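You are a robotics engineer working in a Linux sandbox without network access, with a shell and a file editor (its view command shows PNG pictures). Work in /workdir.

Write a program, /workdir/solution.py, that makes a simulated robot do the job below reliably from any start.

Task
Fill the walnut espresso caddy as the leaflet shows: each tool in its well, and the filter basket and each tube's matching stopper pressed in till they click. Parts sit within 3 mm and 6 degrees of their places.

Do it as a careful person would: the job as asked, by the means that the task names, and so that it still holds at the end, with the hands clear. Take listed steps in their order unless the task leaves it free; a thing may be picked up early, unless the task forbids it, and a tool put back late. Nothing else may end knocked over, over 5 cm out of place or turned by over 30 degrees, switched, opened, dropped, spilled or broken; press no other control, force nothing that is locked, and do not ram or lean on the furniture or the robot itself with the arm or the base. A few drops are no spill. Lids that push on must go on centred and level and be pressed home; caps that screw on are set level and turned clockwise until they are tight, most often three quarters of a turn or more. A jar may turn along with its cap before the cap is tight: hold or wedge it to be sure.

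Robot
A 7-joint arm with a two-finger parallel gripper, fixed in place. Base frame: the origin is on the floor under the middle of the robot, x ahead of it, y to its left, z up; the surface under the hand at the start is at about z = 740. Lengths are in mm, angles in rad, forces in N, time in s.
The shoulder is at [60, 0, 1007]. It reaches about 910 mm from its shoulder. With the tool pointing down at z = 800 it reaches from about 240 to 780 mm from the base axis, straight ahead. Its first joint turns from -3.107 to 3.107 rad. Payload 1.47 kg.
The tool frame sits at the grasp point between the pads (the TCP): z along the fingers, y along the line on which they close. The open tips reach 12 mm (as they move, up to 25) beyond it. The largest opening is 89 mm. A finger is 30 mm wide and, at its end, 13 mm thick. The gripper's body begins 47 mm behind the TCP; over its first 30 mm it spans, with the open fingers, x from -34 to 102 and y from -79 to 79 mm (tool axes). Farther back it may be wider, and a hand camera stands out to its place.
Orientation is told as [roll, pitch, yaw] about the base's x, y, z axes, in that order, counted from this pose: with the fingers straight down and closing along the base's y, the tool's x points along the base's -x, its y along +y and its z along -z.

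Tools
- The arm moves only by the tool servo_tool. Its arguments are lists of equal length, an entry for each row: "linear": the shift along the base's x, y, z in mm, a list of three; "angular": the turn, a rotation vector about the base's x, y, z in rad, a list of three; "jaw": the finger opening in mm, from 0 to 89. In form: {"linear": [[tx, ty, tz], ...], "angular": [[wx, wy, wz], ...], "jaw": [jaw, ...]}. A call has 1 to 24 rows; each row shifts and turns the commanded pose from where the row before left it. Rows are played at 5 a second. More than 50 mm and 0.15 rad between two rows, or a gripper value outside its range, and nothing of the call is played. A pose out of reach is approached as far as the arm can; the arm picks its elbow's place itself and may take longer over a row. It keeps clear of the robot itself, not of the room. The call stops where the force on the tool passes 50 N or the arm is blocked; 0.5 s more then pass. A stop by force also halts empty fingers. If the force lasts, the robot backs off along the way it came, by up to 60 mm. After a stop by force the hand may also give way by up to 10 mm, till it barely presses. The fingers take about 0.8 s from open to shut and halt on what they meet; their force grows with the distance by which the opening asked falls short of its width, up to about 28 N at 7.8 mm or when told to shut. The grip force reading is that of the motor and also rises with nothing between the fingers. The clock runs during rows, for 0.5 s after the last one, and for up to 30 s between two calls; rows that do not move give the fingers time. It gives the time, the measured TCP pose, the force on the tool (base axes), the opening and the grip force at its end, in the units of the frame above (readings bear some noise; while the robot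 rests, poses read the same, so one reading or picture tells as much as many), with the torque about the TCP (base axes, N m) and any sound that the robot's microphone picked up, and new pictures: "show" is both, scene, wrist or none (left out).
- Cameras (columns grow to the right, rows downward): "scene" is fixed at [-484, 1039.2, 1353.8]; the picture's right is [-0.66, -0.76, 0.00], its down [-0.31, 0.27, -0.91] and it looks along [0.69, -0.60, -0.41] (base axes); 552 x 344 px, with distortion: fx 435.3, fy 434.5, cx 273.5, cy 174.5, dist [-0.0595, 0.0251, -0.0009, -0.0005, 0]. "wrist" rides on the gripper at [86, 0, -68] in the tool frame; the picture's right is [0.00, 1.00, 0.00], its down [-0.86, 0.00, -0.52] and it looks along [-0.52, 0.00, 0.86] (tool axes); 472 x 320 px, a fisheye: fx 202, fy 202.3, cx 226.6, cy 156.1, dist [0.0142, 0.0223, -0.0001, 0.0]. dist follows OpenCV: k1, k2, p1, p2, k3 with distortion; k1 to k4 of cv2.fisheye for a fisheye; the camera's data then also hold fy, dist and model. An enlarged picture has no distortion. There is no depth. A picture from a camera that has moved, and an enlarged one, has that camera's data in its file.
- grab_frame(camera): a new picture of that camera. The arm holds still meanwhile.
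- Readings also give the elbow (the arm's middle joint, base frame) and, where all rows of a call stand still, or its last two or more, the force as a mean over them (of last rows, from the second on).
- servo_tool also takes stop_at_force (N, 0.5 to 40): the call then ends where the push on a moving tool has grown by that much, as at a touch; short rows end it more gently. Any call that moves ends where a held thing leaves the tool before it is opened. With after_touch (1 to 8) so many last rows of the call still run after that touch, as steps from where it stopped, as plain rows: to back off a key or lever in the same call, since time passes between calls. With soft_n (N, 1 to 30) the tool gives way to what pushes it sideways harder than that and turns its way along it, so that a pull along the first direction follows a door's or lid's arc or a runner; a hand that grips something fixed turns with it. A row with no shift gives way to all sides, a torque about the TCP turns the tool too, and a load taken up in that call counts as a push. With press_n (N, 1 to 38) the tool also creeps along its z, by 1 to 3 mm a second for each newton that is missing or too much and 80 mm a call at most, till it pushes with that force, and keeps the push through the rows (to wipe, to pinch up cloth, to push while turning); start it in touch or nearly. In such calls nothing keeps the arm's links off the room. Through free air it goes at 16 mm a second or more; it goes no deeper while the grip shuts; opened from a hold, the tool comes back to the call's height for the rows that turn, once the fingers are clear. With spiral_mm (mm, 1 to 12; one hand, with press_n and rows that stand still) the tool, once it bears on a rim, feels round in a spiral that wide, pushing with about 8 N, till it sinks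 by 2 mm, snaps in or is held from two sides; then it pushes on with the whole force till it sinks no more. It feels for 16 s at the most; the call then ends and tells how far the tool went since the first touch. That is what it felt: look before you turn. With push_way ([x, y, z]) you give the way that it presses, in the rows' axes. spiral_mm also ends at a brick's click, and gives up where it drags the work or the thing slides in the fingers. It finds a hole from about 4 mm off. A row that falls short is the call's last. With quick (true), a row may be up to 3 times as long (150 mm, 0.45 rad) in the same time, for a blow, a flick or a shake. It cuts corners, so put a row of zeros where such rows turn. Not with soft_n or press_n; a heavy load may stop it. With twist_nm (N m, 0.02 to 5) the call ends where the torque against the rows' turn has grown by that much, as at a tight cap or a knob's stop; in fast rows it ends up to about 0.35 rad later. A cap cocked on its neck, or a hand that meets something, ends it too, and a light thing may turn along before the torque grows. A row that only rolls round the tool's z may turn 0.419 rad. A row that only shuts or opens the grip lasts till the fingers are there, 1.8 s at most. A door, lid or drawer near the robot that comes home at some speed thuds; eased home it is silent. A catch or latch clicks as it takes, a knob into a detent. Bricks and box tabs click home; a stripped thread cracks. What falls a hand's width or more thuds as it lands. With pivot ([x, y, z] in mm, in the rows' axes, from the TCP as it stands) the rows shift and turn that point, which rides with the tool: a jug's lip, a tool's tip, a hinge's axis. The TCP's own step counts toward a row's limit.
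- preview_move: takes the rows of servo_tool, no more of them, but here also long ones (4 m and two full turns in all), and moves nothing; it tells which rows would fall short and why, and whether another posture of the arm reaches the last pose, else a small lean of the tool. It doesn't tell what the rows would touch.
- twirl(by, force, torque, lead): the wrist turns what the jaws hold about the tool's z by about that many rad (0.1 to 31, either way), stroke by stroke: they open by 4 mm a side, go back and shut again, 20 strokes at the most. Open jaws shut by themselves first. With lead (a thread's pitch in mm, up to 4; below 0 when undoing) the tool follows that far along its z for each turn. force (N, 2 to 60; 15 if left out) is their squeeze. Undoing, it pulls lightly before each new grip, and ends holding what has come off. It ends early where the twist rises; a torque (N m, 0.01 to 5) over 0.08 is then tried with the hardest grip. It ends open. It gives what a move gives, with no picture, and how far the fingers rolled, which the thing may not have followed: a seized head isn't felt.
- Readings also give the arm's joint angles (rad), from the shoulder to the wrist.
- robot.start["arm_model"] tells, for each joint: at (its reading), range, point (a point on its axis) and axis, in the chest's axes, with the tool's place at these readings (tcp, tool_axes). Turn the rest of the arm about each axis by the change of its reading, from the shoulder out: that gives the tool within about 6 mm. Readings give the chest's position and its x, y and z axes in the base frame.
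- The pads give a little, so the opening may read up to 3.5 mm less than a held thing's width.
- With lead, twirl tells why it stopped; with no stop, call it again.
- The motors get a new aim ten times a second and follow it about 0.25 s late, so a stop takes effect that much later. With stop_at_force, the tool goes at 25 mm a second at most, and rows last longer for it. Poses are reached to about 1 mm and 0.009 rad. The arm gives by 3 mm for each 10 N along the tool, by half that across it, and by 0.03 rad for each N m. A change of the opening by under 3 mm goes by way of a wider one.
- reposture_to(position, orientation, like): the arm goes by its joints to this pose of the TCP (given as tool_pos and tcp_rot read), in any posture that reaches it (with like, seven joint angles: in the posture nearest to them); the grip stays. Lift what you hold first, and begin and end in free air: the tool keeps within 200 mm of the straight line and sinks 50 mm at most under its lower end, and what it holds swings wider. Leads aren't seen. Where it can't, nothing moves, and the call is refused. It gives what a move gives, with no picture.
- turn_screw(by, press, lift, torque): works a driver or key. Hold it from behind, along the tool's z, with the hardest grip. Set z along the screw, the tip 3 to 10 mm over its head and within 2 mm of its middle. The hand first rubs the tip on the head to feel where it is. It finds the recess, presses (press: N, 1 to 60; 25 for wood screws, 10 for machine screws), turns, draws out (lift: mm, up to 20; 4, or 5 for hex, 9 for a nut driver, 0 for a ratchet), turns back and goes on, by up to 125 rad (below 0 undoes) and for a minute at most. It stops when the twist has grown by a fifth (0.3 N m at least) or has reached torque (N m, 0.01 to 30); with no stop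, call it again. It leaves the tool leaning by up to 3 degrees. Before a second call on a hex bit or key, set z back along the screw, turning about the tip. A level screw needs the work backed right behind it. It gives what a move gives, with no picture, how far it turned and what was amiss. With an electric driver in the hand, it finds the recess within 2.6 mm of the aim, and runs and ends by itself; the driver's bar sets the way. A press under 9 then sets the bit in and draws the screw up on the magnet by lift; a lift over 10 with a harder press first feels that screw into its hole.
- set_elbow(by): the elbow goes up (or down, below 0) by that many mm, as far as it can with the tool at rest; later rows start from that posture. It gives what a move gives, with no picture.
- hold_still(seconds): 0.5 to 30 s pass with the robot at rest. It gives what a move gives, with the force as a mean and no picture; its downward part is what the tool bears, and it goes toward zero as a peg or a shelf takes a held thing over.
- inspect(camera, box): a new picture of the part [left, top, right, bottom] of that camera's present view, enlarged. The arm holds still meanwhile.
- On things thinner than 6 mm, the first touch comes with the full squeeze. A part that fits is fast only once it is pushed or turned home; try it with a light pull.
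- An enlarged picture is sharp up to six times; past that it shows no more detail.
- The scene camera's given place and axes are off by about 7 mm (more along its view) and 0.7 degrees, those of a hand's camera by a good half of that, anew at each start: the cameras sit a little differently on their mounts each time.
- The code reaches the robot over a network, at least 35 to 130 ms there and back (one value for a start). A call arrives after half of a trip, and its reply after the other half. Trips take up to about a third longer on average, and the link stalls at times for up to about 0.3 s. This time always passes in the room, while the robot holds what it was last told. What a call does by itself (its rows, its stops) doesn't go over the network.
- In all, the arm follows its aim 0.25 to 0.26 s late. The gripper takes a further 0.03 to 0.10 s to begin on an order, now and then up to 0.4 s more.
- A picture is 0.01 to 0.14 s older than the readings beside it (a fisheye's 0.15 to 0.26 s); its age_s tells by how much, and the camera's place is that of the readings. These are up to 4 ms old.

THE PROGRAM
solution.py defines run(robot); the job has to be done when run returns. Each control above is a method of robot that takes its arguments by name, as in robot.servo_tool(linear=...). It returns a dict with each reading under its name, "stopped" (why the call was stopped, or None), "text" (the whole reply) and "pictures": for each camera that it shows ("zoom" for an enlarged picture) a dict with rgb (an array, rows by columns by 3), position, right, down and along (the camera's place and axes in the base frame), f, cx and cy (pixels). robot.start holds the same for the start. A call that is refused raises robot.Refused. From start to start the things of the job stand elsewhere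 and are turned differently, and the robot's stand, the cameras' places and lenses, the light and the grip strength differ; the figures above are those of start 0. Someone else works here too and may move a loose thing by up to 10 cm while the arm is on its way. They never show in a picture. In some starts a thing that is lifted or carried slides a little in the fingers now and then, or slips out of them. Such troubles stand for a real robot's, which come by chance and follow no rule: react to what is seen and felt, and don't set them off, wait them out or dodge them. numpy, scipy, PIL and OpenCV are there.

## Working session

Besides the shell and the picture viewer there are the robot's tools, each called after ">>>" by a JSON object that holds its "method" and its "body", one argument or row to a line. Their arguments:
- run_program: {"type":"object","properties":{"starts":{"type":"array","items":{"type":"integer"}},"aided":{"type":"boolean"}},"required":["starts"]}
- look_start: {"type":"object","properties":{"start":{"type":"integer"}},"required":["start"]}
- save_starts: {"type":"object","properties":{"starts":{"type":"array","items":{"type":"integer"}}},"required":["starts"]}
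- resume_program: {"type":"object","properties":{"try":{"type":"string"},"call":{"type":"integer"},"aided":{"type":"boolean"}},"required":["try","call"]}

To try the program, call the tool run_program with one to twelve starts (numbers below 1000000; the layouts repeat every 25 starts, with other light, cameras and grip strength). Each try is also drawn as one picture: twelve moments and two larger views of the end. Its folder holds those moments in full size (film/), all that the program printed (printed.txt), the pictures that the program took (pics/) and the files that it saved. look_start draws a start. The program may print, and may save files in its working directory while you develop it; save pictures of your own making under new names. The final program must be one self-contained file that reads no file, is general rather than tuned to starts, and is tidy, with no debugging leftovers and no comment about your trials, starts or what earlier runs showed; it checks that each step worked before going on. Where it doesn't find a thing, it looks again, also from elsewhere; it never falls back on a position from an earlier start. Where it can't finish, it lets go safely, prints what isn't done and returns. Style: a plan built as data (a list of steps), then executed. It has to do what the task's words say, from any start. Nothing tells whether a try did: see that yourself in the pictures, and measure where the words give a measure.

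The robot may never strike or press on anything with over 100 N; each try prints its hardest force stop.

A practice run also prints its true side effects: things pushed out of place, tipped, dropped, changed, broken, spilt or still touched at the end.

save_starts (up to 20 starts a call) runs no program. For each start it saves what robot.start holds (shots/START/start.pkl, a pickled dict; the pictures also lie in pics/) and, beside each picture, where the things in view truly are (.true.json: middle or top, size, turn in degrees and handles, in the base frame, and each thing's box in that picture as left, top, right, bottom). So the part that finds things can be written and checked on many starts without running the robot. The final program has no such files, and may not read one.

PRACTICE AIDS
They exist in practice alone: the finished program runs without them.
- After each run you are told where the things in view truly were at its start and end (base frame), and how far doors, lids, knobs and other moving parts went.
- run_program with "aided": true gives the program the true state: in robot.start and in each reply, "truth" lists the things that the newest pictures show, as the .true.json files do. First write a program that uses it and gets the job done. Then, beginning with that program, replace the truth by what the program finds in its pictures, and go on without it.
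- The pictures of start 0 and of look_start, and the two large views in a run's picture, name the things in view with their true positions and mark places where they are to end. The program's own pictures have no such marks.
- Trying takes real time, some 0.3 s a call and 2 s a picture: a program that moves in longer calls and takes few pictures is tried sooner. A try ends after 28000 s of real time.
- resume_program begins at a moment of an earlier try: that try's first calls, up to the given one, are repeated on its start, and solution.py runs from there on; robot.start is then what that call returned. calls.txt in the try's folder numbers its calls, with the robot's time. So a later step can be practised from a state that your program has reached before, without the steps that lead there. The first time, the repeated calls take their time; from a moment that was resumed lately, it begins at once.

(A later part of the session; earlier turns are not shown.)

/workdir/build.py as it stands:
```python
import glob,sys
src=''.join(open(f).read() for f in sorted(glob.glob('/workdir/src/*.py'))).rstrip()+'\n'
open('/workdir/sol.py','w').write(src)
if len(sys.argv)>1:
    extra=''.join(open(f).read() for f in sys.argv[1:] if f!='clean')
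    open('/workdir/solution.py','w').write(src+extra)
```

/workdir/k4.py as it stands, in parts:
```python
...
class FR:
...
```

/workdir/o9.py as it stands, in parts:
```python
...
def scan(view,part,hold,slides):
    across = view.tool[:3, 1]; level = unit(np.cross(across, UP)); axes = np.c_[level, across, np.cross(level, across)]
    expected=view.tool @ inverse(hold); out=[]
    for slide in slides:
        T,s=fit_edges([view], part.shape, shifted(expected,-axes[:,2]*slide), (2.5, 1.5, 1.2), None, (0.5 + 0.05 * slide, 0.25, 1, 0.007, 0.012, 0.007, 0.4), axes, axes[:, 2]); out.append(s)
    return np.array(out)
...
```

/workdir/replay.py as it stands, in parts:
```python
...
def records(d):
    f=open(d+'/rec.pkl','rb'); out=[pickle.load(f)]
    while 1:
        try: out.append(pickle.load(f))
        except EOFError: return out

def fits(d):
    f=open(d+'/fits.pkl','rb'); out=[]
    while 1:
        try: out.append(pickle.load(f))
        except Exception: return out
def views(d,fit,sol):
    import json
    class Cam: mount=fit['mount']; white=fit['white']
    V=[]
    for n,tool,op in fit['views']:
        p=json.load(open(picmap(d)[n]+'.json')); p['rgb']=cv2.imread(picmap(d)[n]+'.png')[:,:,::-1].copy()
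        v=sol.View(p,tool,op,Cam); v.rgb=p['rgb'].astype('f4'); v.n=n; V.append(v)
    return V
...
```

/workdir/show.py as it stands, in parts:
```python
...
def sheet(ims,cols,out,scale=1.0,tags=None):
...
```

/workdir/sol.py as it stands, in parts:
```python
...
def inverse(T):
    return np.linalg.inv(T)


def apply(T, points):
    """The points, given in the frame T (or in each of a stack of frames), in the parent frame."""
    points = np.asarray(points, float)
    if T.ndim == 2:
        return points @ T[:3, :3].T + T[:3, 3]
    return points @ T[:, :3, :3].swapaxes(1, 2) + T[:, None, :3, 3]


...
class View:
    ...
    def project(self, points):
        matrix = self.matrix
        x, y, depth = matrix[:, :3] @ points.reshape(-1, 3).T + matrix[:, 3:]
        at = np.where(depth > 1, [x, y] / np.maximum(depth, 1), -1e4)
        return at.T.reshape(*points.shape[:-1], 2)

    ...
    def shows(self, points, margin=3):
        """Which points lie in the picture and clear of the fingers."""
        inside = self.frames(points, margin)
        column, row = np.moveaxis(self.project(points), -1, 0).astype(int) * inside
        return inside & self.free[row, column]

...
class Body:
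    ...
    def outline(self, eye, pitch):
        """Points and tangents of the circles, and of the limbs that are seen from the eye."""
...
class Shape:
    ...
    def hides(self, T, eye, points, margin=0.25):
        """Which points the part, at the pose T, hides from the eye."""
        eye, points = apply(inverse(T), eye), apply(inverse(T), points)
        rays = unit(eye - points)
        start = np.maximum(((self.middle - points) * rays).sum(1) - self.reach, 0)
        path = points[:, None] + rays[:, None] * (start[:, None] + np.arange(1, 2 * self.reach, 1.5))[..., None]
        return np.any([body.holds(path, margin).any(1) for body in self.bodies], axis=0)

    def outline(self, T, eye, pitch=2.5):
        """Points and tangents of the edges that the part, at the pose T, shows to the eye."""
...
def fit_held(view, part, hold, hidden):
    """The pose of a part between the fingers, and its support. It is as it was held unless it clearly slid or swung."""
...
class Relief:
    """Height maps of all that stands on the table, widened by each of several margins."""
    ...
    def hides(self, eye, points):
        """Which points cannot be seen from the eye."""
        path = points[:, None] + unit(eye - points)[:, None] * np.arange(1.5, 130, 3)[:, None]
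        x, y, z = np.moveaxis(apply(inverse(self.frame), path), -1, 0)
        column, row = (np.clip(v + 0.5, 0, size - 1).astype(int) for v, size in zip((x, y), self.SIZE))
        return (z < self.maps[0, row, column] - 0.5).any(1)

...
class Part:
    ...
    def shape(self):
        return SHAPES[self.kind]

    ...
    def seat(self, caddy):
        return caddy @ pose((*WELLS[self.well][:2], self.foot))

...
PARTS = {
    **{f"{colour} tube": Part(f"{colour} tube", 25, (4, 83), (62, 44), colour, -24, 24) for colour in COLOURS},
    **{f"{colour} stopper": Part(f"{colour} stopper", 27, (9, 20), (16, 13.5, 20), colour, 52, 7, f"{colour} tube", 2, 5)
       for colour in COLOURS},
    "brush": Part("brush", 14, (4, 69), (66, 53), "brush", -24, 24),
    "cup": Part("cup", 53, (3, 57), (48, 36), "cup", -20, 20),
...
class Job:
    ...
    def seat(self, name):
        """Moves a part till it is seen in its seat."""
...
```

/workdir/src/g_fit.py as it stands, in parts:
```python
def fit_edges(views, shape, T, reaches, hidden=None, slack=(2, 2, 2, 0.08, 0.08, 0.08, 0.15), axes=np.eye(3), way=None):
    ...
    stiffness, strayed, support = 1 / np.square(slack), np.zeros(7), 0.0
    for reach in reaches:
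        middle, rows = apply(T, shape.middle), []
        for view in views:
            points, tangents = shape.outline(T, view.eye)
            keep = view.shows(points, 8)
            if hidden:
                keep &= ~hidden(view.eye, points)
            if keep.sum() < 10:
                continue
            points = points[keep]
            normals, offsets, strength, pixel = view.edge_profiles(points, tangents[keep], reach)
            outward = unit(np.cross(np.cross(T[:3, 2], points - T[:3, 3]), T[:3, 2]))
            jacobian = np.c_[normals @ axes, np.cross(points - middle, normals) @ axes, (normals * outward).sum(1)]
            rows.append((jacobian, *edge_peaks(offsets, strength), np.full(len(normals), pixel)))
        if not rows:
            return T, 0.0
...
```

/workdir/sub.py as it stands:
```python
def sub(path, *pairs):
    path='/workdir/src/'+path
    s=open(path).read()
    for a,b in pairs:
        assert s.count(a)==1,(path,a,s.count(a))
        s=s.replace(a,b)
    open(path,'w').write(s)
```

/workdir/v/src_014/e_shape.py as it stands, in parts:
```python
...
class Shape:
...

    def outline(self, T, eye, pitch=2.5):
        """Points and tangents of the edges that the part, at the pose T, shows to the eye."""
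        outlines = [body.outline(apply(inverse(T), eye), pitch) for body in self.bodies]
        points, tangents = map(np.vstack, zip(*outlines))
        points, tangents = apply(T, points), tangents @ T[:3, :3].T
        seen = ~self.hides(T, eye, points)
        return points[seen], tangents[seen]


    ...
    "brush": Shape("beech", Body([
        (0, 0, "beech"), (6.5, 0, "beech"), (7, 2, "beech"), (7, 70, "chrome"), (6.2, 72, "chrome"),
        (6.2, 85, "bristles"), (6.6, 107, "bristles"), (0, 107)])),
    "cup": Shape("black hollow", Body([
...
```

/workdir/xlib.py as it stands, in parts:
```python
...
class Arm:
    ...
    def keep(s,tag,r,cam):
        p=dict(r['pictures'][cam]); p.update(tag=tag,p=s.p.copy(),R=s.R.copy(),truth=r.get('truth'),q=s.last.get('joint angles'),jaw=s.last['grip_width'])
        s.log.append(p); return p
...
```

```bash
cd /workdir && cat dev.py dev2.py replay.py o9.py k8.py k9.py k4.py; cat m1.py; ls runs | tail -30; ls v/*.pkl
```

```text
# ======== development tracing
import pickle as _pk, time as _tm, traceback as _tb, sys as _sys
np.set_printoptions(suppress=True, linewidth=200, precision=1)
_S = dict(n=0, t=_tm.time(), clock=0, f=None, truth=None)
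def L(*a):
    print('%4d %4.0f %4.0f' % (_S['n'], _S['clock'], _tm.time() - _S['t']), *a, file=_S['f'], flush=True)
class Tap:
    def __init__(s, robot, rec):
        s._r, s.start, s.Refused, s._f = robot, robot.start, robot.Refused, rec and open('rec.pkl', 'wb')
        if rec: _pk.dump(robot.start, s._f)
    def __getattr__(s, name):
        def f(**k):
            _S['n'] += 1
            if _S['n'] > 2000: raise SystemExit('too many calls')
            try: r = getattr(s._r, name)(**k)
            except s.Refused as e:
                L('REFUSED', name, str(e)[:200])
                if s._f: _pk.dump((name, k, str(e)), s._f)
                raise
            _S['clock'] = r.get('clock', _S['clock']); _S['truth'] = r.get('truth', _S['truth'])
            if s._f:
                c = dict(r); c['pictures'] = {n: {a: b for a, b in p.items() if a != 'rgb'} for n, p in r.get('pictures', {}).items()}
                _pk.dump((name, k, c), s._f); s._f.flush()
            if r.get('stopped') and 'as much as was asked' not in r['stopped']: L('   STOP', name, r['stopped'][:110])
            if r.get('heard'): L('   HEARD', r['heard'])
            return r
        return f
def _wrap(owner, name, after):
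    get = owner.get if isinstance(owner, dict) else lambda n: getattr(owner, n)
    old = get(name)
    def new(*a, **k):
        r = old(*a, **k); after(r, *a, **k); return r
    if isinstance(owner, dict): owner[name] = new
    else: setattr(owner, name, new)
def _loc(j, T): return '%s t%.1f' % ((inverse(j.caddy) @ T)[:3, 3], np.degrees(angle(T[:3, 2], UP)))
def _sg(s): return 'c%.2f e%.2f' % (s.colour, s.edges)
def _tilt(t): return np.degrees(angle(t[:3, 2], -UP))
_wrap(globals(), 'fit_caddy', lambda r, v, c, *a, **k: L('   caddy', len(v), (inverse(c) @ r[0])[:3, 3], 'yaw %.2f' % np.degrees(difference(c, r[0])[1][2]), 'sup %.2f' % (r[1] or 0), 'z %.1f' % r[0][2, 3]))
_wrap(globals(), 'find_scenery', lambda r, v, c: L('scenery', [(inverse(c) @ T)[:2, 3] for _, T in r]))
_wrap(globals(), 'fit_held', lambda r, v, p, h, hid: L('   held', 'c e%.2f' % r[1], 'dmid', apply(inverse(v.tool) @ r[0], p.shape.middle) - apply(inverse(h), p.shape.middle), 'drot', np.degrees(difference(inverse(h), inverse(v.tool) @ r[0])[1]), 'w', v.opening))
_wrap(Job, 'seek', lambda r, j, n, e, *a, **k: L('  seek', n, len(e.views), *([_loc(j, r[0].pose), _sg(r[0])] + ['| next %.0f %s' % (gap(PARTS[n].shape, s.pose, r[0].pose), _sg(s)) for s in r if gap(PARTS[n].shape, s.pose, r[0].pose) > 4][:1] if r else ['none'])))
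def _rc(r, j, n, e):
    d = inverse(j.known()[n]) @ r.pose; m = PARTS[n].shape.middle
    if len(e.views) != 2 or r.merit < 0.5 or PARTS[n].sits(j.caddy, j.known()[n]): L('  recheck', n, len(e.views), _sg(r), apply(d, m) - m, 't%.1f' % np.degrees(angle(d[:3, 2], UP)))
_wrap(Job, 'recheck', _rc)
_wrap(Planner, 'pick', lambda r, p, T, sh: L('  plan b%.0f tilt %.0f tight %.1f' % (_tilt(r[0]), _tilt(r[1]), p.relief.tightness(r[1][None], hand_points(*p.part.taking))[0]), r[0][:3, 3]))
_wrap(Job, 'release', lambda r, j, T: L('  release', _loc(j, T)))
_wrap(Job, 'clear_beside', lambda r, j, n: L('CLEARED', n))
_wrap(Job, 'seat', lambda r, j, n: L('SEATED', n))
_wrap(Job, 'press', lambda r, j, n: L('PRESSED', n))
_wrap(Arm, 'feel_in', lambda r, a, f: L('   SPIRAL'))
_wrap(Job, 'insert', lambda r, j, g: L('   insert', r, difference(g, j.arm.tool)[0], 'tilt %.0f' % _tilt(g), 'F', j.arm.force))
_wrap(Arm, 'look', lambda r, a, *x: setattr(r, 'n', _S['n']))
def _fit(kind, name, views, T, extra=None):
    _pk.dump(dict(kind=kind, name=name, views=[(v.n, v.tool, v.opening) for v in views], T=T, mount=views[0].camera.mount, white=views[0].camera.white, extra=extra), _S['fits']); _S['fits'].flush()
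_wrap(globals(), 'fit_held', lambda r, v, p, h, hid: _fit('held', p.kind, [v], r[0], h))
_wrap(globals(), 'fit_caddy', lambda r, v, c, *a, **k: _fit('caddy', 'caddy', v, r[0]))
_wrap(Job, 'recheck', lambda r, j, n, e: _fit('recheck', PARTS[n].kind, e.views, r.pose, (j.caddy, j.known()[n])))
_wrap(Job, 'seek', lambda r, j, n, e, *a, **k: r and _fit('seek', PARTS[n].kind, e.views, r[0].pose, j.caddy))
_old_init = Trouble.__init__
def _ti(s, *a): L('TROUBLE', *a); _old_init(s, *a)
Trouble.__init__ = _ti
_run = run
def run(robot, rec=True):
    _S['f'] = open('trace.txt', 'w') if rec else _sys.stdout
    _S['fits'] = open('fits.pkl' if rec else robot.d + '/fits.pkl', 'wb')
    try: _run(Tap(robot, rec))
    except Exception:
        L(_tb.format_exc()); raise
    L('END')

# ======== test drops
_dr = dict(rng=None, done=set())
_put = Job.put
def _put2(j, seat=True):
    a = j.arm
    if _dr['rng'] is None: _dr['rng'] = np.random.default_rng(int(abs(a.tool[:3, 3]).sum() * 100))
    rng, name = _dr['rng'], j.held
    if name in _dr['done'] or rng.random() > (0.1 if 'stopper' in name else 0.4):
        _dr['done'].add(name); return _put(j, seat)
    _dr['done'].add(name)
    u = rng.choice([0, rng.random(), rng.random(), 1])
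    def swing(goal, joints, splits=3):
        del a.swing
        if u: q = a.joints + u * (joints - a.joints); a.swing(a.chain.forward(q[None])[0][0], q)
        L('DROP', name, 'u%.2f' % u, _loc(j, a.tool @ inverse(j.hold)))
        a.grip(PARTS[name].width + 6); a.call('hold_still', seconds=1.5); a.grip(0)
        raise Trouble('dropped for a test')
    a.swing = swing
    return _put(j, seat)
Job.put = _put2
# replay.py RUNDIR : runs the recorded solution.py (or current build with 'new') against the recorded replies
import sys,pickle,cv2,numpy as np,glob
import functools
@functools.lru_cache(None)
def picmap(d):
    calls=[i for i,r in enumerate(records(d)) if i and r[0]=='inspect']
    return dict(zip(calls,sorted((f[:-4] for f in glob.glob(d+'/pics/*_zoom.png')),key=lambda f:int(f.split('/')[-1].split('_')[0]))))
class Done(BaseException): pass
class Replay:
    class Refused(Exception): pass
    def __init__(s,d,upto=10**9):
        s.d=d; s.f=open(d+'/rec.pkl','rb'); s.start=pickle.load(s.f); s.n=0; s.upto=upto
    def __getattr__(s,name):
        def f(**k):
            s.n+=1
            if s.n>s.upto: raise Done
            try: nm,kk,r=pickle.load(s.f)
            except EOFError: raise Done
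            if nm!=name: print('DIVERGED',s.n,nm,name); raise Done
            if isinstance(r,str): raise s.Refused(r)
            for c,p in r['pictures'].items(): p['rgb']=cv2.imread(picmap(s.d)[s.n]+'.png')[:,:,::-1].copy()
            return r
        return f
def records(d):
    f=open(d+'/rec.pkl','rb'); out=[pickle.load(f)]
    while 1:
        try: out.append(pickle.load(f))
        except EOFError: return out

def fits(d):
    f=open(d+'/fits.pkl','rb'); out=[]
    while 1:
        try: out.append(pickle.load(f))
        except Exception: return out
def views(d,fit,sol):
    import json
    class Cam: mount=fit['mount']; white=fit['white']
    V=[]
    for n,tool,op in fit['views']:
        p=json.load(open(picmap(d)[n]+'.json')); p['rgb']=cv2.imread(picmap(d)[n]+'.png')[:,:,::-1].copy()
        v=sol.View(p,tool,op,Cam); v.rgb=p['rgb'].astype('f4'); v.n=n; V.append(v)
    return V
if __name__=='__main__':
    import solution
    try: solution.run(Replay(sys.argv[1],int(sys.argv[2])),False)
    except Done: pass
from sol import *
import sol
from replay import *
from m1 import draw
from show import sheet
def held(d,name=None):
    for f in fits(d):
        if f['kind']=='held' and name in (None,f['name']): yield f,views(d,f,sol)[0]
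def scan(view,part,hold,slides):
    across = view.tool[:3, 1]; level = unit(np.cross(across, UP)); axes = np.c_[level, across, np.cross(level, across)]
    expected=view.tool @ inverse(hold); out=[]
    for slide in slides:
        T,s=fit_edges([view], part.shape, shifted(expected,-axes[:,2]*slide), (2.5, 1.5, 1.2), None, (0.5 + 0.05 * slide, 0.25, 1, 0.007, 0.012, 0.007, 0.4), axes, axes[:, 2]); out.append(s)
    return np.array(out)
if __name__=='__main__':
    np.set_printoptions(precision=2,linewidth=200,suppress=True); ims=[]
    for s in (255,235,226,227):
        d=glob.glob(f'runs/*_start{s}')[-1]
        for f,v in list(held(d,'brush'))[:2]:
            print(s,v.n,scan(v,PARTS['brush'],f['extra'],range(0,31,3)))
            T=v.tool@inverse(f['extra']); sh=SHAPES['brush']
            z=np.arange(-5,100,0.25); side=unit(np.cross(np.cross(T[:3,2],v.eye-T[:3,3]),T[:3,2])); acr=np.cross(T[:3,2],side)
            a=np.linspace(-1.2,1.2,60); P=T[:3,3]+z[:,None,None]*T[:3,2]+6.8*(np.cos(a)[:,None]*side+np.sin(a)[:,None]*acr)
            im=np.clip(255*(v.sample(v.rgb,P)/255)**.7,0,255).astype('u1')
            for k in range(0,100,10): im[(k+5)*4,:8]=(0,255,0)
            ims.append(im[::-1].copy())
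    sheet(ims,8,'v/a.png',2)
from k7 import *
F=[f for g in ('v/fail100.pkl','v/fail102.pkl') for f in pickle.load(open(g,'rb'))]
def state(s,n,T):
    j=job(s)
    for a,m in FILLING:
        if m==n: break
        if a=='seat' and m in j.loose: del j.loose[m]; j.seated.add(m)
    j.loose[n]=T; return j
if __name__=='__main__':
  for s,n,T in F:
    j=state(s,n,T); P=j.planner(n); h,c=possible_holds(PARTS[n]); c2,t=P.options(T,h,c,P.part.taking)
    print(s,n,'pitches',sorted({ang(x) for x in h[np.isfinite(c2)]}),'near',sorted((round(np.linalg.norm((U-T)[:2,3])),m) for m,U in j.known(n).items())[:2])
    if 'stopper' in n:
        print([round(x,1) for _,x in P.lying_places()])
        U=next(P.lying_places())[0]; print(sorted({ang(x) for x in h[np.isfinite(P.options(U,h,c,P.part.leaving)[0])]}))
from k8 import *
for s,n,T in F:
    j=state(s,n,T)
    for k in range(5):
        try: h,t=j.planner(n,5*k).pick(T,k); print(s,n,'ok at',k,ang(h),ang(t)); break
        except Trouble as e: pass
    else: print(s,n,'FAIL')
from ov import *
ALL=pickle.load(open('v/all.pkl','rb'))
class FR:
    Refused=Exception
    start=pickle.load(open('shots/0/start.pkl','rb'))
def job(s):
    f=f'v/scen{s}.pkl'
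    if not os.path.exists(f):
        L,cam,V,C=load(s); S=[v for v in V if v.tag in('cal','survey')]; cam.white=board_colour(S,C).astype('f4')
        pickle.dump((C,[(sh is LEAFLET,T) for sh,T in find_scenery(S,C)]),open(f,'wb'))
    C,sc=pickle.load(open(f,'rb'))
    j=Job(FR); j.caddy=C; j.scenery=[(LEAFLET if a else CLOTH,T) for a,T in sc]; g=['inner glass','outer glass']
    for n,T in ALL[s]:
        n=g.pop(0) if n=='glass' else n; j.loose[n]=steadied(PARTS[n].shape,T)
    return j
if __name__=='__main__':
  ims=[]
  for s in eval(sys.argv[1]):
    j=job(s); R=j.relief(); m=R.maps[0][420:1120,200:1250]
    im=cv2.applyColorMap(np.uint8(np.clip((m+42)*2,0,255)),cv2.COLORMAP_TURBO)[:,:,::-1].copy()
    sh=apply(inverse(R.frame),j.shoulder)[:2]-(200,420)
    cv2.circle(im,tuple(sh.astype(int)),715,(255,255,255),1)
    for n,T in j.loose.items():
        if T[2,2]<0.8: p=apply(inverse(R.frame)@T,[0,0,PARTS[n].shape.height])[:2]-(200,420); cv2.circle(im,tuple(p.astype(int)),5,(255,255,255),-1)
    ims.append(im[::-1])
  sheet(ims,2,'v/a.png',0.7,eval(sys.argv[1]))
# m1.py RUNDIR "[call,...]" [cols] : overlays of the (last) part fit made at these calls
import sys,sol,numpy as np,cv2
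from replay import *
from show import sheet
def draw(v,shape,T,k=2,size=460,pad=60):
    im=cv2.resize(np.clip(255*(v.rgb/255)**0.7,0,255).astype('u1'),None,fx=k,fy=k,interpolation=cv2.INTER_CUBIC)
    P,_=shape.outline(T,v.eye); U=(v.project(P)+0.5)*k-0.5
    for u in U:
        if abs(u).max()<5000: cv2.circle(im,(int(round(u[0])),int(round(u[1]))),1,(0,255,0),-1)
    m=(U.min(0)+U.max(0))/2; h=np.ptp(U,axis=0).max()/2+pad
    lo=np.clip(m-h,0,im.shape[0]-50).astype(int); hi=np.maximum(m+h,lo+50).astype(int); im=im[lo[1]:hi[1],lo[0]:hi[0]]
    s=size/max(im.shape[:2]); im=cv2.resize(im,None,fx=s,fy=s,interpolation=cv2.INTER_AREA if s<1 else cv2.INTER_CUBIC)
    cv2.putText(im,str(v.n),(3,14),0,0.5,(255,255,0)); return im
if __name__=='__main__':
    ims=[]
    for s,calls in eval(sys.argv[1]):
        d=glob.glob(f'runs/*_start{s}')[-1]; F=fits(d)
        for c in calls:
            name=None
            if isinstance(c,tuple): c,name=c
            c=max(k for k in picmap(d) if k<=c)
            fs=[f for f in F if f['kind']!='caddy' and c in [v[0] for v in f['views']] and name in (None,f['name'])]
            if not fs: im=cv2.imread(picmap(d)[c]+'.png')[:,:,::-1].copy(); cv2.putText(im,str(c),(3,14),0,0.5,(255,255,0)); ims.append(im); continue
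            f=fs[0]; v=[v for v in views(d,f,sol) if v.n==c][0]
            ims.append(draw(v,sol.SHAPES[f['name']],f['T']))
    sheet(ims,int(sys.argv[2]) if len(sys.argv)>2 else 3,'v/a.png')
014_start205
014_start210
014_start211
014_start214
014_start215
014_start217
014_start221
014_start222
014_start223
014_start224
015_start226
015_start227
015_start231
015_start232
015_start233
015_start234
015_start235
015_start237
015_start241
015_start244
015_start245
015_start249
016_start245
016_start250
016_start253
016_start254
016_start255
016_start261
016_start263
016_start264
v/all.pkl
v/cal100.pkl
v/cal102.pkl
v/cal103.pkl
v/cal105.pkl
v/cal109.pkl
v/cal112.pkl
v/cal116.pkl
v/cal117.pkl
v/cal118.pkl
v/cal120.pkl
v/cal123.pkl
v/cal124.pkl
v/close.pkl
v/col.pkl
v/fail100.pkl
v/fail102.pkl
v/held.pkl
v/n2_0.pkl
v/n2_1.pkl
v/scen100.pkl
v/scen102.pkl
v/scen103.pkl
v/scen105.pkl
v/scen109.pkl
v/scen112.pkl
v/scen116.pkl
v/scen117.pkl
v/scen118.pkl
v/scen120.pkl
v/scen123.pkl
v/scen124.pkl
```

```bash
cd /workdir && cp -r src v/src_016 && python3 - <<'E'
from sub import sub
sub('e_shape.py',('''(0, 0, "beech"), (6.5, 0, "beech"), (7, 2, "beech"), (7, 70, "chrome"), (6.2, 72, "chrome"),
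        (6.2, 85, "bristles"), (6.6, 107, "bristles"), (0, 107)])),''','''(0, 0, "beech"), (6.5, 0, "beech"), (7, 2, "beech"), (7, 68.7, "chrome"), (6.3, 71, "chrome"),
        (6.3, 85.5, "bristles"), (6.6, 107, "bristles"), (0, 107)])),'''))
E
python3 build.py dev.py; cat > q1.py <<'E'
from o9 import *
from k4 import FR
np.set_printoptions(precision=2,linewidth=200,suppress=True)
def rel(f_caddy):
    slabs=[apply(PARTS[n].seat(f_caddy),s) for n in PARTS if 'tube' in n or 'stopper' in n for s in PARTS[n].shape.slabs]
    return Relief(f_caddy,slabs)
for d in sorted(glob.glob('runs/01[56]_start*')):
    F=fits(d); cad=None
    for f in F:
        if f['kind']=='caddy': cad=f['T']
        if f['kind']=='held' and f['name']=='brush':
            v=views(d,f,sol)[0]; R=rel(cad); part=PARTS['brush']
            T,s=fit_held(v,part,f['extra'],R.hides); E=v.tool@inverse(f['extra'])
            print(d[5:],v.n,'old %5.1f new %5.1f sup %.2f'%((f['T']-E)[2,3],(T-E)[2,3],s),scan(v,part,f['extra'],range(0,31,3)))
E
python3 q1.py
```

```text
015_start226 281 old   0.0 new   0.0 sup 0.93 [0.93 0.94 0.32 0.27 0.3  0.3  0.32 0.32 0.28 0.36 0.35]
015_start226 286 old   0.0 new   0.0 sup 0.86 [0.65 0.66 0.19 0.21 0.28 0.25 0.32 0.33 0.29 0.35 0.33]
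015_start227 289 old   0.0 new   0.0 sup 0.74 [0.74 0.46 0.37 0.29 0.32 0.28 0.41 0.46 0.3  0.25 0.23]
015_start227 294 old   0.0 new   0.0 sup 0.72 [0.72 0.26 0.29 0.28 0.27 0.39 0.45 0.36 0.33 0.44 0.29]
015_start231 282 old   0.0 new   0.0 sup 0.90 [0.9  0.89 0.39 0.4  0.41 0.37 0.37 0.35 0.22 0.28 0.32]
015_start231 287 old   0.0 new   0.0 sup 0.75 [0.75 0.69 0.36 0.31 0.28 0.26 0.39 0.36 0.32 0.3  0.29]
015_start232 389 old   0.0 new   0.0 sup 0.77 [0.77 0.77 0.36 0.32 0.28 0.39 0.29 0.38 0.36 0.34 0.33]
015_start232 394 old   0.0 new   0.0 sup 0.75 [0.75 0.65 0.3  0.28 0.27 0.22 0.38 0.36 0.28 0.43 0.42]
015_start233 288 old   0.0 new   0.0 sup 0.73 [0.73 0.73 0.33 0.36 0.4  0.37 0.37 0.32 0.3  0.28 0.25]
015_start233 293 old   0.0 new   0.0 sup 0.75 [0.75 0.77 0.33 0.35 0.3  0.36 0.39 0.32 0.24 0.4  0.36]
015_start234 308 old   0.0 new   0.0 sup 0.83 [0.83 0.87 0.36 0.46 0.39 0.25 0.39 0.32 0.31 0.3  0.3 ]
015_start234 313 old   0.0 new   0.0 sup 0.71 [0.56 0.53 0.3  0.28 0.33 0.22 0.32 0.28 0.24 0.23 0.31]
015_start235 307 old   0.0 new   0.0 sup 0.86 [0.86 0.89 0.34 0.37 0.39 0.32 0.38 0.39 0.33 0.41 0.4 ]
015_start235 312 old -22.4 new   0.0 sup 0.77 [0.6  0.19 0.2  0.28 0.27 0.33 0.35 0.39 0.43 0.43 0.38]
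015_start235 317 old   0.0 new   0.0 sup 0.31 [0.31 0.36 0.25 0.3  0.22 0.24 0.33 0.31 0.28 0.29 0.36]
015_start235 346 old   0.0 new   0.0 sup 0.50 [0.43 0.5  0.24 0.25 0.33 0.24 0.25 0.38 0.29 0.22 0.27]
015_start235 351 old   0.0 new   0.0 sup 0.57 [0.35 0.57 0.21 0.31 0.34 0.23 0.33 0.38 0.35 0.32 0.14]
015_start237 282 old   0.0 new   0.0 sup 0.91 [0.91 0.93 0.36 0.33 0.3  0.31 0.31 0.37 0.27 0.38 0.35]
015_start237 287 old  -2.0 new   0.0 sup 0.79 [0.79 0.79 0.34 0.24 0.21 0.18 0.45 0.45 0.39 0.34 0.49]
015_start241 337 old   0.0 new   0.0 sup 0.84 [0.84 0.85 0.25 0.38 0.28 0.32 0.33 0.33 0.26 0.3  0.32]
015_start241 342 old   0.0 new   0.0 sup 0.68 [0.68 0.31 0.31 0.38 0.29 0.41 0.39 0.47 0.38 0.57 0.58]
015_start244 337 old   0.0 new   0.0 sup 0.83 [0.83 0.87 0.24 0.36 0.27 0.32 0.34 0.29 0.35 0.24 0.36]
015_start244 342 old   0.0 new   0.0 sup 0.67 [0.67 0.63 0.43 0.31 0.31 0.28 0.39 0.35 0.33 0.4  0.38]
015_start249 403 old   0.0 new   0.0 sup 0.92 [0.92 0.36 0.39 0.31 0.36 0.22 0.21 0.37 0.25 0.34 0.36]
015_start249 408 old   0.0 new   0.0 sup 0.81 [0.62 0.16 0.24 0.29 0.31 0.36 0.24 0.39 0.28 0.42 0.38]
016_start245 441 old   0.0 new   0.0 sup 0.86 [0.86 0.28 0.27 0.34 0.33 0.32 0.4  0.28 0.35 0.37 0.44]
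016_start250 371 old   0.0 new   0.0 sup 0.79 [0.79 0.78 0.3  0.33 0.25 0.29 0.38 0.41 0.34 0.2  0.38]
016_start250 376 old   0.0 new   0.0 sup 0.64 [0.47 0.52 0.25 0.22 0.22 0.29 0.34 0.24 0.31 0.36 0.39]
016_start253 428 old   0.0 new   0.0 sup 0.89 [0.89 0.9  0.38 0.35 0.29 0.36 0.43 0.34 0.26 0.36 0.39]
016_start253 433 old   0.0 new   0.0 sup 0.81 [0.66 0.19 0.27 0.19 0.21 0.36 0.28 0.29 0.23 0.21 0.34]
016_start254 456 old   0.0 new   0.0 sup 0.76 [0.76 0.28 0.38 0.36 0.25 0.45 0.26 0.34 0.37 0.32 0.29]
016_start254 461 old   0.0 new   0.0 sup 0.75 [0.75 0.36 0.27 0.34 0.39 0.37 0.49 0.37 0.42 0.51 0.39]
016_start255 353 old   0.0 new   0.0 sup 0.89 [0.89 0.89 0.35 0.44 0.35 0.34 0.44 0.38 0.37 0.23 0.27]
016_start255 358 old -18.1 new -17.7 sup 0.44 [0.53 0.5  0.33 0.29 0.4  0.52 0.46 0.41 0.43 0.34 0.48]
016_start255 363 old  -3.4 new  -3.3 sup 0.34 [0.32 0.34 0.31 0.27 0.33 0.24 0.36 0.31 0.19 0.28 0.27]
016_start261 423 old   0.0 new   0.0 sup 0.81 [0.81 0.83 0.36 0.36 0.3  0.29 0.37 0.38 0.38 0.22 0.35]
016_start261 428 old   0.0 new   0.0 sup 0.83 [0.83 0.77 0.36 0.37 0.37 0.36 0.55 0.46 0.46 0.39 0.46]
016_start263 378 old   0.0 new   0.0 sup 0.81 [0.81 0.26 0.35 0.3  0.29 0.33 0.23 0.35 0.17 0.3  0.25]
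016_start263 383 old   0.0 new   0.0 sup 0.62 [0.53 0.19 0.2  0.23 0.17 0.24 0.26 0.31 0.3  0.42 0.31]
016_start264 395 old   0.0 new   0.0 sup 0.89 [0.89 0.3  0.37 0.26 0.39 0.32 0.45 0.43 0.19 0.33 0.21]
016_start264 419 old   0.0 new   0.0 sup 0.80 [0.8  0.37 0.26 0.33 0.31 0.46 0.39 0.32 0.21 0.34 0.24]
016_start264 424 old   0.0 new   0.0 sup 0.67 [0.56 0.3  0.42 0.38 0.29 0.34 0.27 0.27 0.4  0.4  0.3 ]
```

```bash
cd /workdir && cat > q2.py <<'E'
from q1a import *
ims=[]
for s,n in ((255,358),(235,312),(241,342)):
    d=glob.glob(f'runs/*_start{s}')[-1]; cad=None
    for f in fits(d):
        if f['kind']=='caddy': cad=f['T']
        if f['kind']=='held' and f['views'][0][0]==n:
            v=views(d,f,sol)[0]; R=rel(cad); part=PARTS['brush']; E=v.tool@inverse(f['extra'])
            P,_=part.shape.outline(E,v.eye); h=R.hides(v.eye,P); sh=v.shows(P,8)
            im=cv2.resize(np.clip(255*(v.rgb/255)**0.7,0,255).astype('u1'),None,fx=2,fy=2,interpolation=cv2.INTER_CUBIC)
            U=(v.project(P)+0.5)*2-0.5
            for u,a,b in zip(U,h,sh): cv2.circle(im,(int(u[0]),int(u[1])),1,(255,0,0) if a else (0,255,0) if b else (0,0,255),-1)
            m=(U.min(0)+U.max(0))/2; hh=np.ptp(U,axis=0).max()/2+60; lo=np.maximum(m-hh,0).astype(int); hi=(m+hh).astype(int)
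            ims.append(cv2.resize(im[lo[1]:hi[1],lo[0]:hi[0]],(520,520)))
sheet(ims,3,'v/a.png')
E
head -7 q1.py > q1a.py; cat q1a.py; sed -i '$d' q1a.py; python3 q2.py
```

```text
from o9 import *
from k4 import FR
np.set_printoptions(precision=2,linewidth=200,suppress=True)
def rel(f_caddy):
    slabs=[apply(PARTS[n].seat(f_caddy),s) for n in PARTS if 'tube' in n or 'stopper' in n for s in PARTS[n].shape.slabs]
    return Relief(f_caddy,slabs)
for d in sorted(glob.glob('runs/01[56]_start*')):
```

View /workdir/v/a.png

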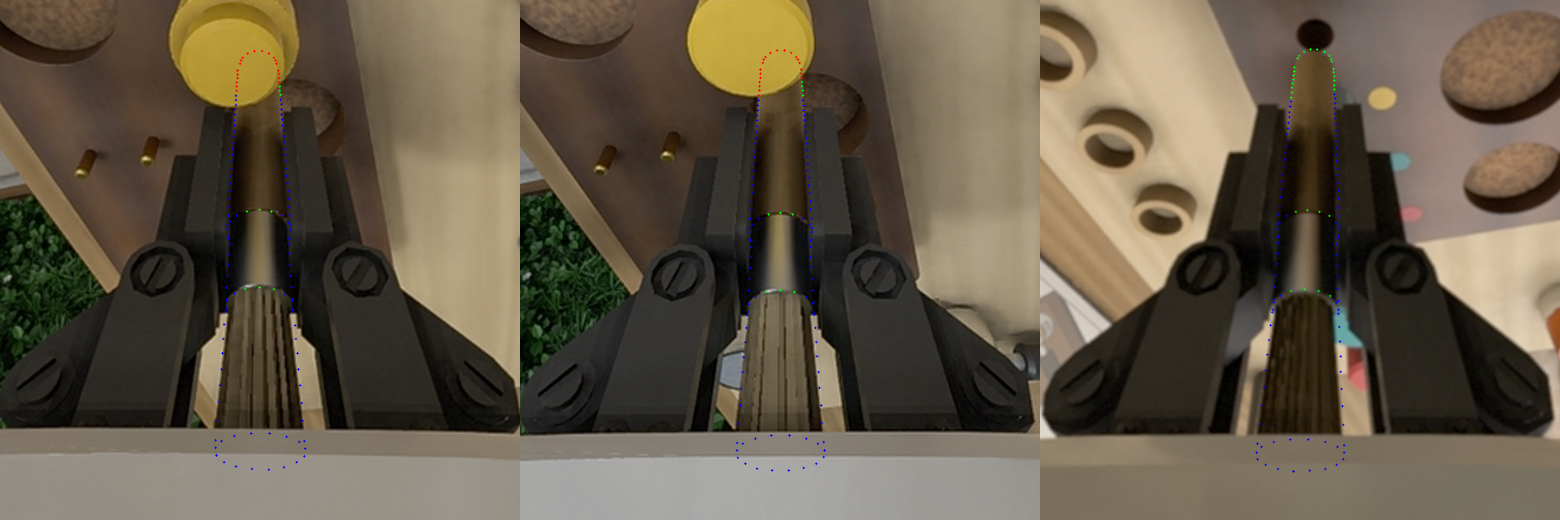

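```bash
cd /workdir && python3 - <<'E'
from sub import sub
sub('e_shape.py',('def outline(self, T, eye, pitch=2.5):','def outline(self, T, eye):'),
('body.outline(apply(inverse(T), eye), pitch) for body','body.outline(apply(inverse(T), eye), min(self.radius / 5, 2.5)) for body'))
sub('g_fit.py',('if keep.sum() < 10:','if keep.sum() < 8:'))
E
python3 build.py dev.py; python3 q1.py | cut -c1-60
```

```text
015_start226 281 old   0.0 new   0.0 sup 0.83 [0.83 0.85 0.2
015_start226 286 old   0.0 new   0.0 sup 0.75 [0.6  0.61 0.2
015_start227 289 old   0.0 new   0.0 sup 0.71 [0.71 0.4  0.4
015_start227 294 old   0.0 new   0.0 sup 0.68 [0.68 0.28 0.2
015_start231 282 old   0.0 new   0.0 sup 0.75 [0.75 0.79 0.3
015_start231 287 old   0.0 new   0.0 sup 0.68 [0.68 0.67 0.3
015_start232 389 old   0.0 new   0.0 sup 0.80 [0.8  0.8  0.3
015_start232 394 old   0.0 new   0.0 sup 0.73 [0.73 0.72 0.3
015_start233 288 old   0.0 new   0.0 sup 0.80 [0.8  0.81 0.3
015_start233 293 old   0.0 new   0.0 sup 0.72 [0.72 0.73 0.3
015_start234 308 old   0.0 new   0.0 sup 0.82 [0.82 0.84 0.2
015_start234 313 old   0.0 new   0.0 sup 0.69 [0.54 0.52 0.2
015_start235 307 old   0.0 new   0.0 sup 0.81 [0.81 0.86 0.3
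015_start235 312 old -22.4 new   0.0 sup 0.74 [0.59 0.17 0.2
015_start235 317 old   0.0 new  23.5 sup 0.60 [0.31 0.32 0.2
015_start235 346 old   0.0 new   0.0 sup 0.45 [0.45 0.47 0.2
015_start235 351 old   0.0 new   0.0 sup 0.47 [0.47 0.5  0.2
015_start237 282 old   0.0 new   0.0 sup 0.78 [0.78 0.83 0.3
015_start237 287 old  -2.0 new   0.0 sup 0.71 [0.71 0.75 0.3
015_start241 337 old   0.0 new   0.0 sup 0.81 [0.81 0.25 0.2
015_start241 342 old   0.0 new   0.0 sup 0.69 [0.69 0.29 0.3
015_start244 337 old   0.0 new   0.0 sup 0.87 [0.87 0.85 0.1
015_start244 342 old   0.0 new   0.0 sup 0.72 [0.72 0.71 0.3
015_start249 403 old   0.0 new   0.0 sup 0.82 [0.82 0.83 0.3
015_start249 408 old   0.0 new   0.0 sup 0.68 [0.52 0.47 0.1
016_start245 441 old   0.0 new   0.0 sup 0.87 [0.87 0.35 0.3
016_start250 371 old   0.0 new   0.0 sup 0.79 [0.79 0.82 0.2
016_start250 376 old   0.0 new   0.0 sup 0.64 [0.5  0.47 0.1
016_start253 428 old   0.0 new   0.0 sup 0.85 [0.85 0.87 0.4
016_start253 433 old   0.0 new   0.0 sup 0.74 [0.61 0.65 0.2
016_start254 456 old   0.0 new   0.0 sup 0.86 [0.86 0.33 0.3
016_start254 461 old   0.0 new   0.0 sup 0.74 [0.74 0.25 0.3
016_start255 353 old   0.0 new   0.0 sup 0.75 [0.75 0.77 0.2
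016_start255 358 old -18.1 new   0.0 sup 0.59 [0.43 0.52 0.2
016_start255 363 old  -3.4 new   0.0 sup 0.37 [0.33 0.26 0.3
016_start261 423 old   0.0 new   0.0 sup 0.72 [0.72 0.73 0.2
016_start261 428 old   0.0 new   0.0 sup 0.77 [0.77 0.79 0.3
016_start263 378 old   0.0 new   0.0 sup 0.76 [0.76 0.42 0.3
016_start263 383 old   0.0 new   0.0 sup 0.64 [0.53 0.35 0.1
016_start264 395 old   0.0 new   0.0 sup 0.80 [0.8  0.37 0.3
016_start264 419 old   0.0 new   0.0 sup 0.76 [0.76 0.38 0.2
016_start264 424 old   0.0 new   0.0 sup 0.78 [0.59 0.27 0.2
```

```bash
cd /workdir && for s in 245 253 261 263 255; do echo == $s; grep -n -E "DROP|TROUBLE|END" runs/016_start$s/trace.txt | cut -c1-130 | head -30; cat runs/016_start$s/printed.txt | tail -3; done; ls runs/016_start253
```

```text
== 245
23:  82  161  306 DROP red tube u1.00 [-135.3   44.4   22. ] t0.1
24:  85  165  309 TROUBLE dropped for a test
34: 124  229  376 DROP teal tube u0.18 [228.4 101.1  85.5] t0.1
36: 127  233  378 TROUBLE dropped for a test
126: 443  874 1121 DROP brush u1.00 [-17.4  39.3  93. ] t0.2
128: 446  879 1124 TROUBLE dropped for a test
150: 528  976 1242 TROUBLE it is not to be seen
155: 547 1018 1274 DROP cup u0.00 [-394.7   70.9   91.6] t17.7
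158: 550 1023 1276 TROUBLE dropped for a test
182: 632 1125 1439 TROUBLE it is not to be seen
187: 650 1179 1486 DROP inner glass u0.00 [189.  193.1  -0.4] t0.1
188: 653 1185 1489 TROUBLE dropped for a test
211: 743 1374 1702 DROP outer glass u1.00 [134.2  39.8  89.1] t0.0
212: 746 1378 1704 TROUBLE dropped for a test
220: 776 1455 1792 DROP tamper u1.00 [-238.1   97.6   38. ] t90.1
221: 779 1460 1794 TROUBLE dropped for a test
302:1063 1963 2250 TROUBLE it is not to be seen
311:1135 2065 2364 TROUBLE it is not to be seen
312:1137 2084 2371 END
seat brush: it is not to be seen
seat cup: it is not to be seen
Not done: seat brush, seat cup.
== 253
33: 108  200  353 DROP teal tube u1.00 [-95.2  45.   81. ] t0.2
34: 111  204  356 TROUBLE dropped for a test
66: 193  296  503 TROUBLE it is not to be seen
101: 331  590  829 TROUBLE the robot refused: it found no way there; nothing moved
116: 376  667  913 TROUBLE the teal tube is not in place
117: 376  667  913 TROUBLE it is not in its seat
156: 502  915 1201 DROP inner glass u0.76 [-202.7  210.3   24.7] t97.8
157: 505  920 1203 TROUBLE dropped for a test
180: 591 1085 1369 DROP outer glass u1.00 [133.3  41.1  60.9] t0.2
181: 594 1090 1372 TROUBLE dropped for a test
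240: 807 1475 1806 DROP portafilter u0.00 [379.8 116.3  87. ] t5.5
242: 810 1479 1808 TROUBLE dropped for a test
294:1001 1787 2102 TROUBLE it is not to be seen
295:1001 1787 2102 TROUBLE the teal tube is not in place
296:1001 1787 2102 TROUBLE it is not in its seat
297:1003 1802 2107 END
seat teal stopper: the teal tube is not in place
press teal stopper: it is not in its seat
Not done: seat teal tube, seat teal stopper, press teal stopper.
== 261
23:  82  151  293 DROP red tube u0.29 [ 74.6 143.2  99. ] t0.2
25:  85  155  296 TROUBLE dropped for a test
42: 142  257  409 DROP teal tube u1.00 [-95.4  45.2  80.6] t0.1
43: 145  261  411 TROUBLE dropped for a test
75: 227  360  554 TROUBLE it is not to be seen
80: 247  411  607 DROP yellow tube u0.58 [-141.   -12.6   83.8] t0.2
81: 250  415  608 TROUBLE dropped for a test
106: 320  530  724 TROUBLE the teal tube is not in place
107: 320  530  724 TROUBLE it is not in its seat
111: 335  562  759 TROUBLE the fingers did not shut on it
118: 365  615  819 DROP yellow stopper u0.00 [-284.6  153.6   56.7] t0.1
119: 368  619  821 TROUBLE dropped for a test
148: 461  775  999 DROP cup u0.40 [-206.1  164.1  106.7] t3.8
150: 464  780 1001 TROUBLE dropped for a test
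168: 521  882 1108 TROUBLE the robot refused: it found no way there; nothing moved
191: 595 1014 1232 DROP tamper u1.00 [-124.   -35.2   90.1] t0.1
194: 598 1018 1234 TROUBLE dropped for a test
220: 704 1160 1436 TROUBLE it is not to be seen
225: 723 1208 1476 DROP leveller u0.00 [-343.4  -17.5   91.2] t0.1
227: 726 1212 1478 TROUBLE dropped for a test
255: 818 1376 1656 DROP basket u0.74 [172.6 -23.5  61.5] t0.3
256: 821 1380 1658 TROUBLE dropped for a test
304:1024 1685 2005 TROUBLE it is not to be seen
305:1024 1685 2005 TROUBLE it is not in its seat
357:1212 1976 2300 TROUBLE it is not to be seen
358:1212 1976 2300 TROUBLE the teal tube is not in place
359:1212 1976 2300 TROUBLE it is not in its seat
398:1380 2232 2557 TROUBLE it is not to be seen
425:1500 2414 2747 TROUBLE it is not to be seen
426:1500 2414 2747 TROUBLE it is not in its seat
seat basket: it is not to be seen
press basket: it is not in its seat
Not done: seat teal tube, seat teal stopper, press teal stopper, seat tamper, seat basket, press basket.
== 263
33: 109  204  341 DROP teal tube u1.00 [-95.2  45.2  81.2] t0.2
34: 112  209  343 TROUBLE dropped for a test
66: 194  309  495 TROUBLE it is not to be seen
71: 214  359  537 DROP yellow tube u0.47 [-97.7  86.5  26.7] t0.5
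72: 217  363  539 TROUBLE dropped for a test
105: 325  548  736 TROUBLE the teal tube is not in place
106: 325  548  736 TROUBLE it is not in its seat
167: 520  898 1117 DROP tamper u0.36 [-184.    32.    95.6] t0.4
169: 523  902 1119 TROUBLE dropped for a test
244: 792 1340 1602 TROUBLE it is not to be seen
245: 792 1340 1602 TROUBLE the teal tube is not in place
246: 792 1340 1602 TROUBLE it is not in its seat
247: 794 1356 1609 END
seat teal stopper: the teal tube is not in place
press teal stopper: it is not in its seat
Not done: seat teal tube, seat teal stopper, press teal stopper.
== 255
33: 108  194  349 DROP teal tube u0.13 [-29.7 115.8  82.9] t0.1
35: 111  198  352 TROUBLE dropped for a test
90: 278  486  659 TROUBLE the held thing left the tool; the commanded pose is now the measured one
95: 297  510  690 TROUBLE there is no place to take it to
107: 335  584  763 TROUBLE stopped in row 2: the force on the tool changed by as much as was asked; the commanded pose now lies on
123: 394  699  892 TROUBLE it slipped out of the fingers
151: 508  868 1119 TROUBLE it is not to be seen
235: 739 1283 1579 TROUBLE stopped in row 2: the force on the tool changed by as much as was asked; the commanded pose now lies on
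240: 812 1374 1702 TROUBLE it is not to be seen
241: 814 1391 1710 END
press yellow stopper: stopped in row 2: the force on the tool changed by as much as was asked; the commanded pose now lies on the row's line, as far along as the tool got
seat cup: it is not to be seen
Not done: press yellow stopper, seat cup.
calls.txt
film
film.png
fits.pkl
pics
printed.txt
rec.pkl
solution.py
trace.txt
```

```bash
cd /workdir && cat > q3.py <<'E'
from sol import *
from replay import *
np.set_printoptions(precision=1,linewidth=200,suppress=True)
for s,names in ((245,('brush','cup')),(253,('teal',)),(261,('teal','tamper','basket')),(263,('teal',))):
    d=glob.glob(f'runs/*_start{s}')[-1]; R=records(d); cad=[f['T'] for f in fits(d) if f['kind']=='caddy'][-1]
    last={}
    for i,r in enumerate(R):
        if i and isinstance(r[2],dict):
            for t in r[2].get('truth',[]) or []:
                last[t.get('name')]=(i,t)
    for k,(i,t) in last.items():
        if any(n in k for n in names): print(s,i,{a:b for a,b in t.items() if a not in('box',)}, apply(inverse(cad),t.get('middle',t.get('top'))))
E
python3 q3.py; sed -n 126,183p runs/016_start245/trace.txt | cut -c1-150
```

```text
 443  874 1121 DROP brush u1.00 [-17.4  39.3  93. ] t0.2
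 444  875 1122    HEARD thud
 446  879 1124 TROUBLE dropped for a test
 448  881 1125   release [-17.2  39.5   0. ] t0.2
 456  890 1138   seek brush 2 [-13.5  38.8 -41.9] t2.2 c-0.48 e0.58 | next 110 c-0.56 e0.65
 456  890 1141   seek brush 2 [ 66.2 177.6 -32.2] t42.1 c-0.29 e0.35 | next 5 c-0.30 e0.35
 492  931 1185   recheck leveller 12 c0.92 e0.63 [-0.1  0.8 -0.9] t1.2
 492  931 1185   recheck cup 12 c0.80 e0.67 [ 0.1 -0.   0.2] t0.5
 492  931 1186   recheck portafilter 12 c0.50 e0.57 [ 0.4 -0.5 -0.3] t1.0
 492  931 1186   recheck tamper 12 c0.63 e0.64 [-0.4  0.2 -0.2] t0.2
 492  931 1187   recheck basket 12 c0.92 e0.59 [-0.  -0.  -0.1] t0.7
 492  931 1187   recheck inner glass 12 c0.84 e0.59 [-0.5  0.3 -0.9] t1.2
 492  931 1187   recheck outer glass 12 c0.71 e0.61 [ 0.3  0.3 -0.3] t0.6
 492  931 1190   seek brush 12 none
 492  931 1194   seek brush 12 none
 528  976 1234   recheck leveller 12 c0.89 e0.61 [-0.3  0.7 -1. ] t1.5
 528  976 1234   recheck cup 12 c0.76 e0.57 [ 0.2  0.5 -0.1] t0.3
 528  976 1234   recheck portafilter 12 c0.55 e0.56 [-0.3 -0.3 -0.7] t2.1
 528  976 1234   recheck tamper 12 c0.60 e0.60 [0.2 0.1 0.3] t0.4
 528  976 1235   recheck basket 12 c0.89 e0.64 [ 0.1  0.  -0.8] t1.5
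 528  976 1235   recheck inner glass 12 c0.85 e0.61 [-0.5  0.1 -1.3] t1.2
 528  976 1235   recheck outer glass 12 c0.71 e0.63 [ 0.3  0.  -0.3] t1.6
 528  976 1237   seek brush 12 none
 528  976 1240   seek brush 12 none
 528  976 1242 TROUBLE it is not to be seen
 536  993 1253   seek cup 2 [-394.7   71.7  -34.5] t17.7 c0.64 e0.69 | next 58 c0.13 e0.63
 536  993 1258   plan b0 tilt 18 tight 0.3 [ 0.   0.  48.6]
 541 1004 1264   recheck cup 1 c0.66 e0.79 [-0.1 -0.3  0.2] t0.2
 546 1015 1271    held c e0.63 dmid [0. 0. 0.] drot [ 0. -0. -0.] w 52.8
 547 1018 1274 DROP cup u0.00 [-394.7   70.9   91.6] t17.7
 548 1019 1274    HEARD thud
 549 1021 1276    HEARD thud, thud
 550 1023 1276 TROUBLE dropped for a test
 552 1025 1278   release [-395.1   71.3  -33.9] t17.7
 560 1034 1288   seek cup 2 [-404.9   71.1  -34.9] t10.9 c-0.99 e0.06 | next 11 c-0.99 e0.05
 560 1034 1289   seek cup 2 none
 596 1072 1324   recheck leveller 12 c0.90 e0.61 [-0.  -0.2  1.2] t1.5
 596 1072 1324   recheck portafilter 12 c0.59 e0.71 [-0.4 -1.1 -2.4] t2.2
 596 1072 1324   recheck tamper 12 c0.65 e0.63 [-0.1  0.7  0.3] t0.2
 596 1072 1324   recheck basket 12 c0.92 e0.55 [-0.4  0.1 -0.6] t1.7
 596 1072 1324   recheck inner glass 12 c0.86 e0.59 [-0.8  0.9 -2.8] t0.5
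 596 1072 1325   recheck outer glass 12 c0.84 e0.59 [0.1 0.1 0.7] t0.5
 596 1072 1327   seek cup 12 none
 596 1072 1328   seek brush 12 none
 596 1072 1340   seek cup 12 [-276.  -146.8   29.6] t129.7 c-0.10 e0.25 | next 9 c-0.10 e0.24
 596 1072 1348   seek brush 12 none
 632 1125 1395   recheck leveller 12 c0.90 e0.61 [ 0.  -0.1  1.1] t1.0
 632 1125 1395   recheck portafilter 12 c0.46 e0.69 [-0.3 -0.4 -1.3] t1.8
 632 1125 1396   recheck tamper 12 c0.52 e0.62 [-0.2  0.5 -0.3] t0.1
 632 1125 1397   recheck basket 12 c0.88 e0.56 [-0.1  0.2 -0.9] t1.1
 632 1125 1397   recheck inner glass 12 c0.90 e0.55 [-0.7  0.4 -0.9] t0.8
 632 1125 1398   recheck outer glass 12 c0.79 e0.55 [0.1 0.5 0.3] t0.2
 632 1125 1406   seek cup 12 [  84.5 -185.5  -26.4] t26.2 c-0.08 e0.18 | next 8 c-0.05 e0.16
 632 1125 1409   seek brush 12 none
 632 1125 1425   seek cup 12 [  84.5 -185.5  -26.4] t26.2 c-0.08 e0.18 | next 8 c-0.05 e0.16
 632 1125 1435   seek brush 12 [109.6 -28.4  -5.1] t33.0 c-0.12 e0.17 | next 7 c-0.13 e0.16
 632 1125 1439 TROUBLE it is not to be seen
 640 1154 1458   seek inner glass 2 [189.3 193.2 -30. ] t0.3 c0.83 e0.76 | next 57 c0.86 e0.62Traceback (most recent call last):
  File "/workdir/q3.py", line 12, in <module>
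    if any(n in k for n in names): print(s,i,{a:b for a,b in t.items() if a not in('box',)}, apply(inverse(cad),t.get('middle',t.get('top'))))
                                                                                             ~~~~~^^^^^^^^^^^^^^^^^^^^^^^^^^^^^^^^^^^^^^^^^^^
  File "/workdir/sol.py", line 49, in apply
    return points @ T[:3, :3].T + T[:3, 3]
           ~~~~~~~^~~~~~~~~~~~~
ValueError: matmul: Input operand 0 does not have enough dimensions (has 0, gufunc core with signature (n?,k),(k,m?)->(n?,m?) requires 1)
```

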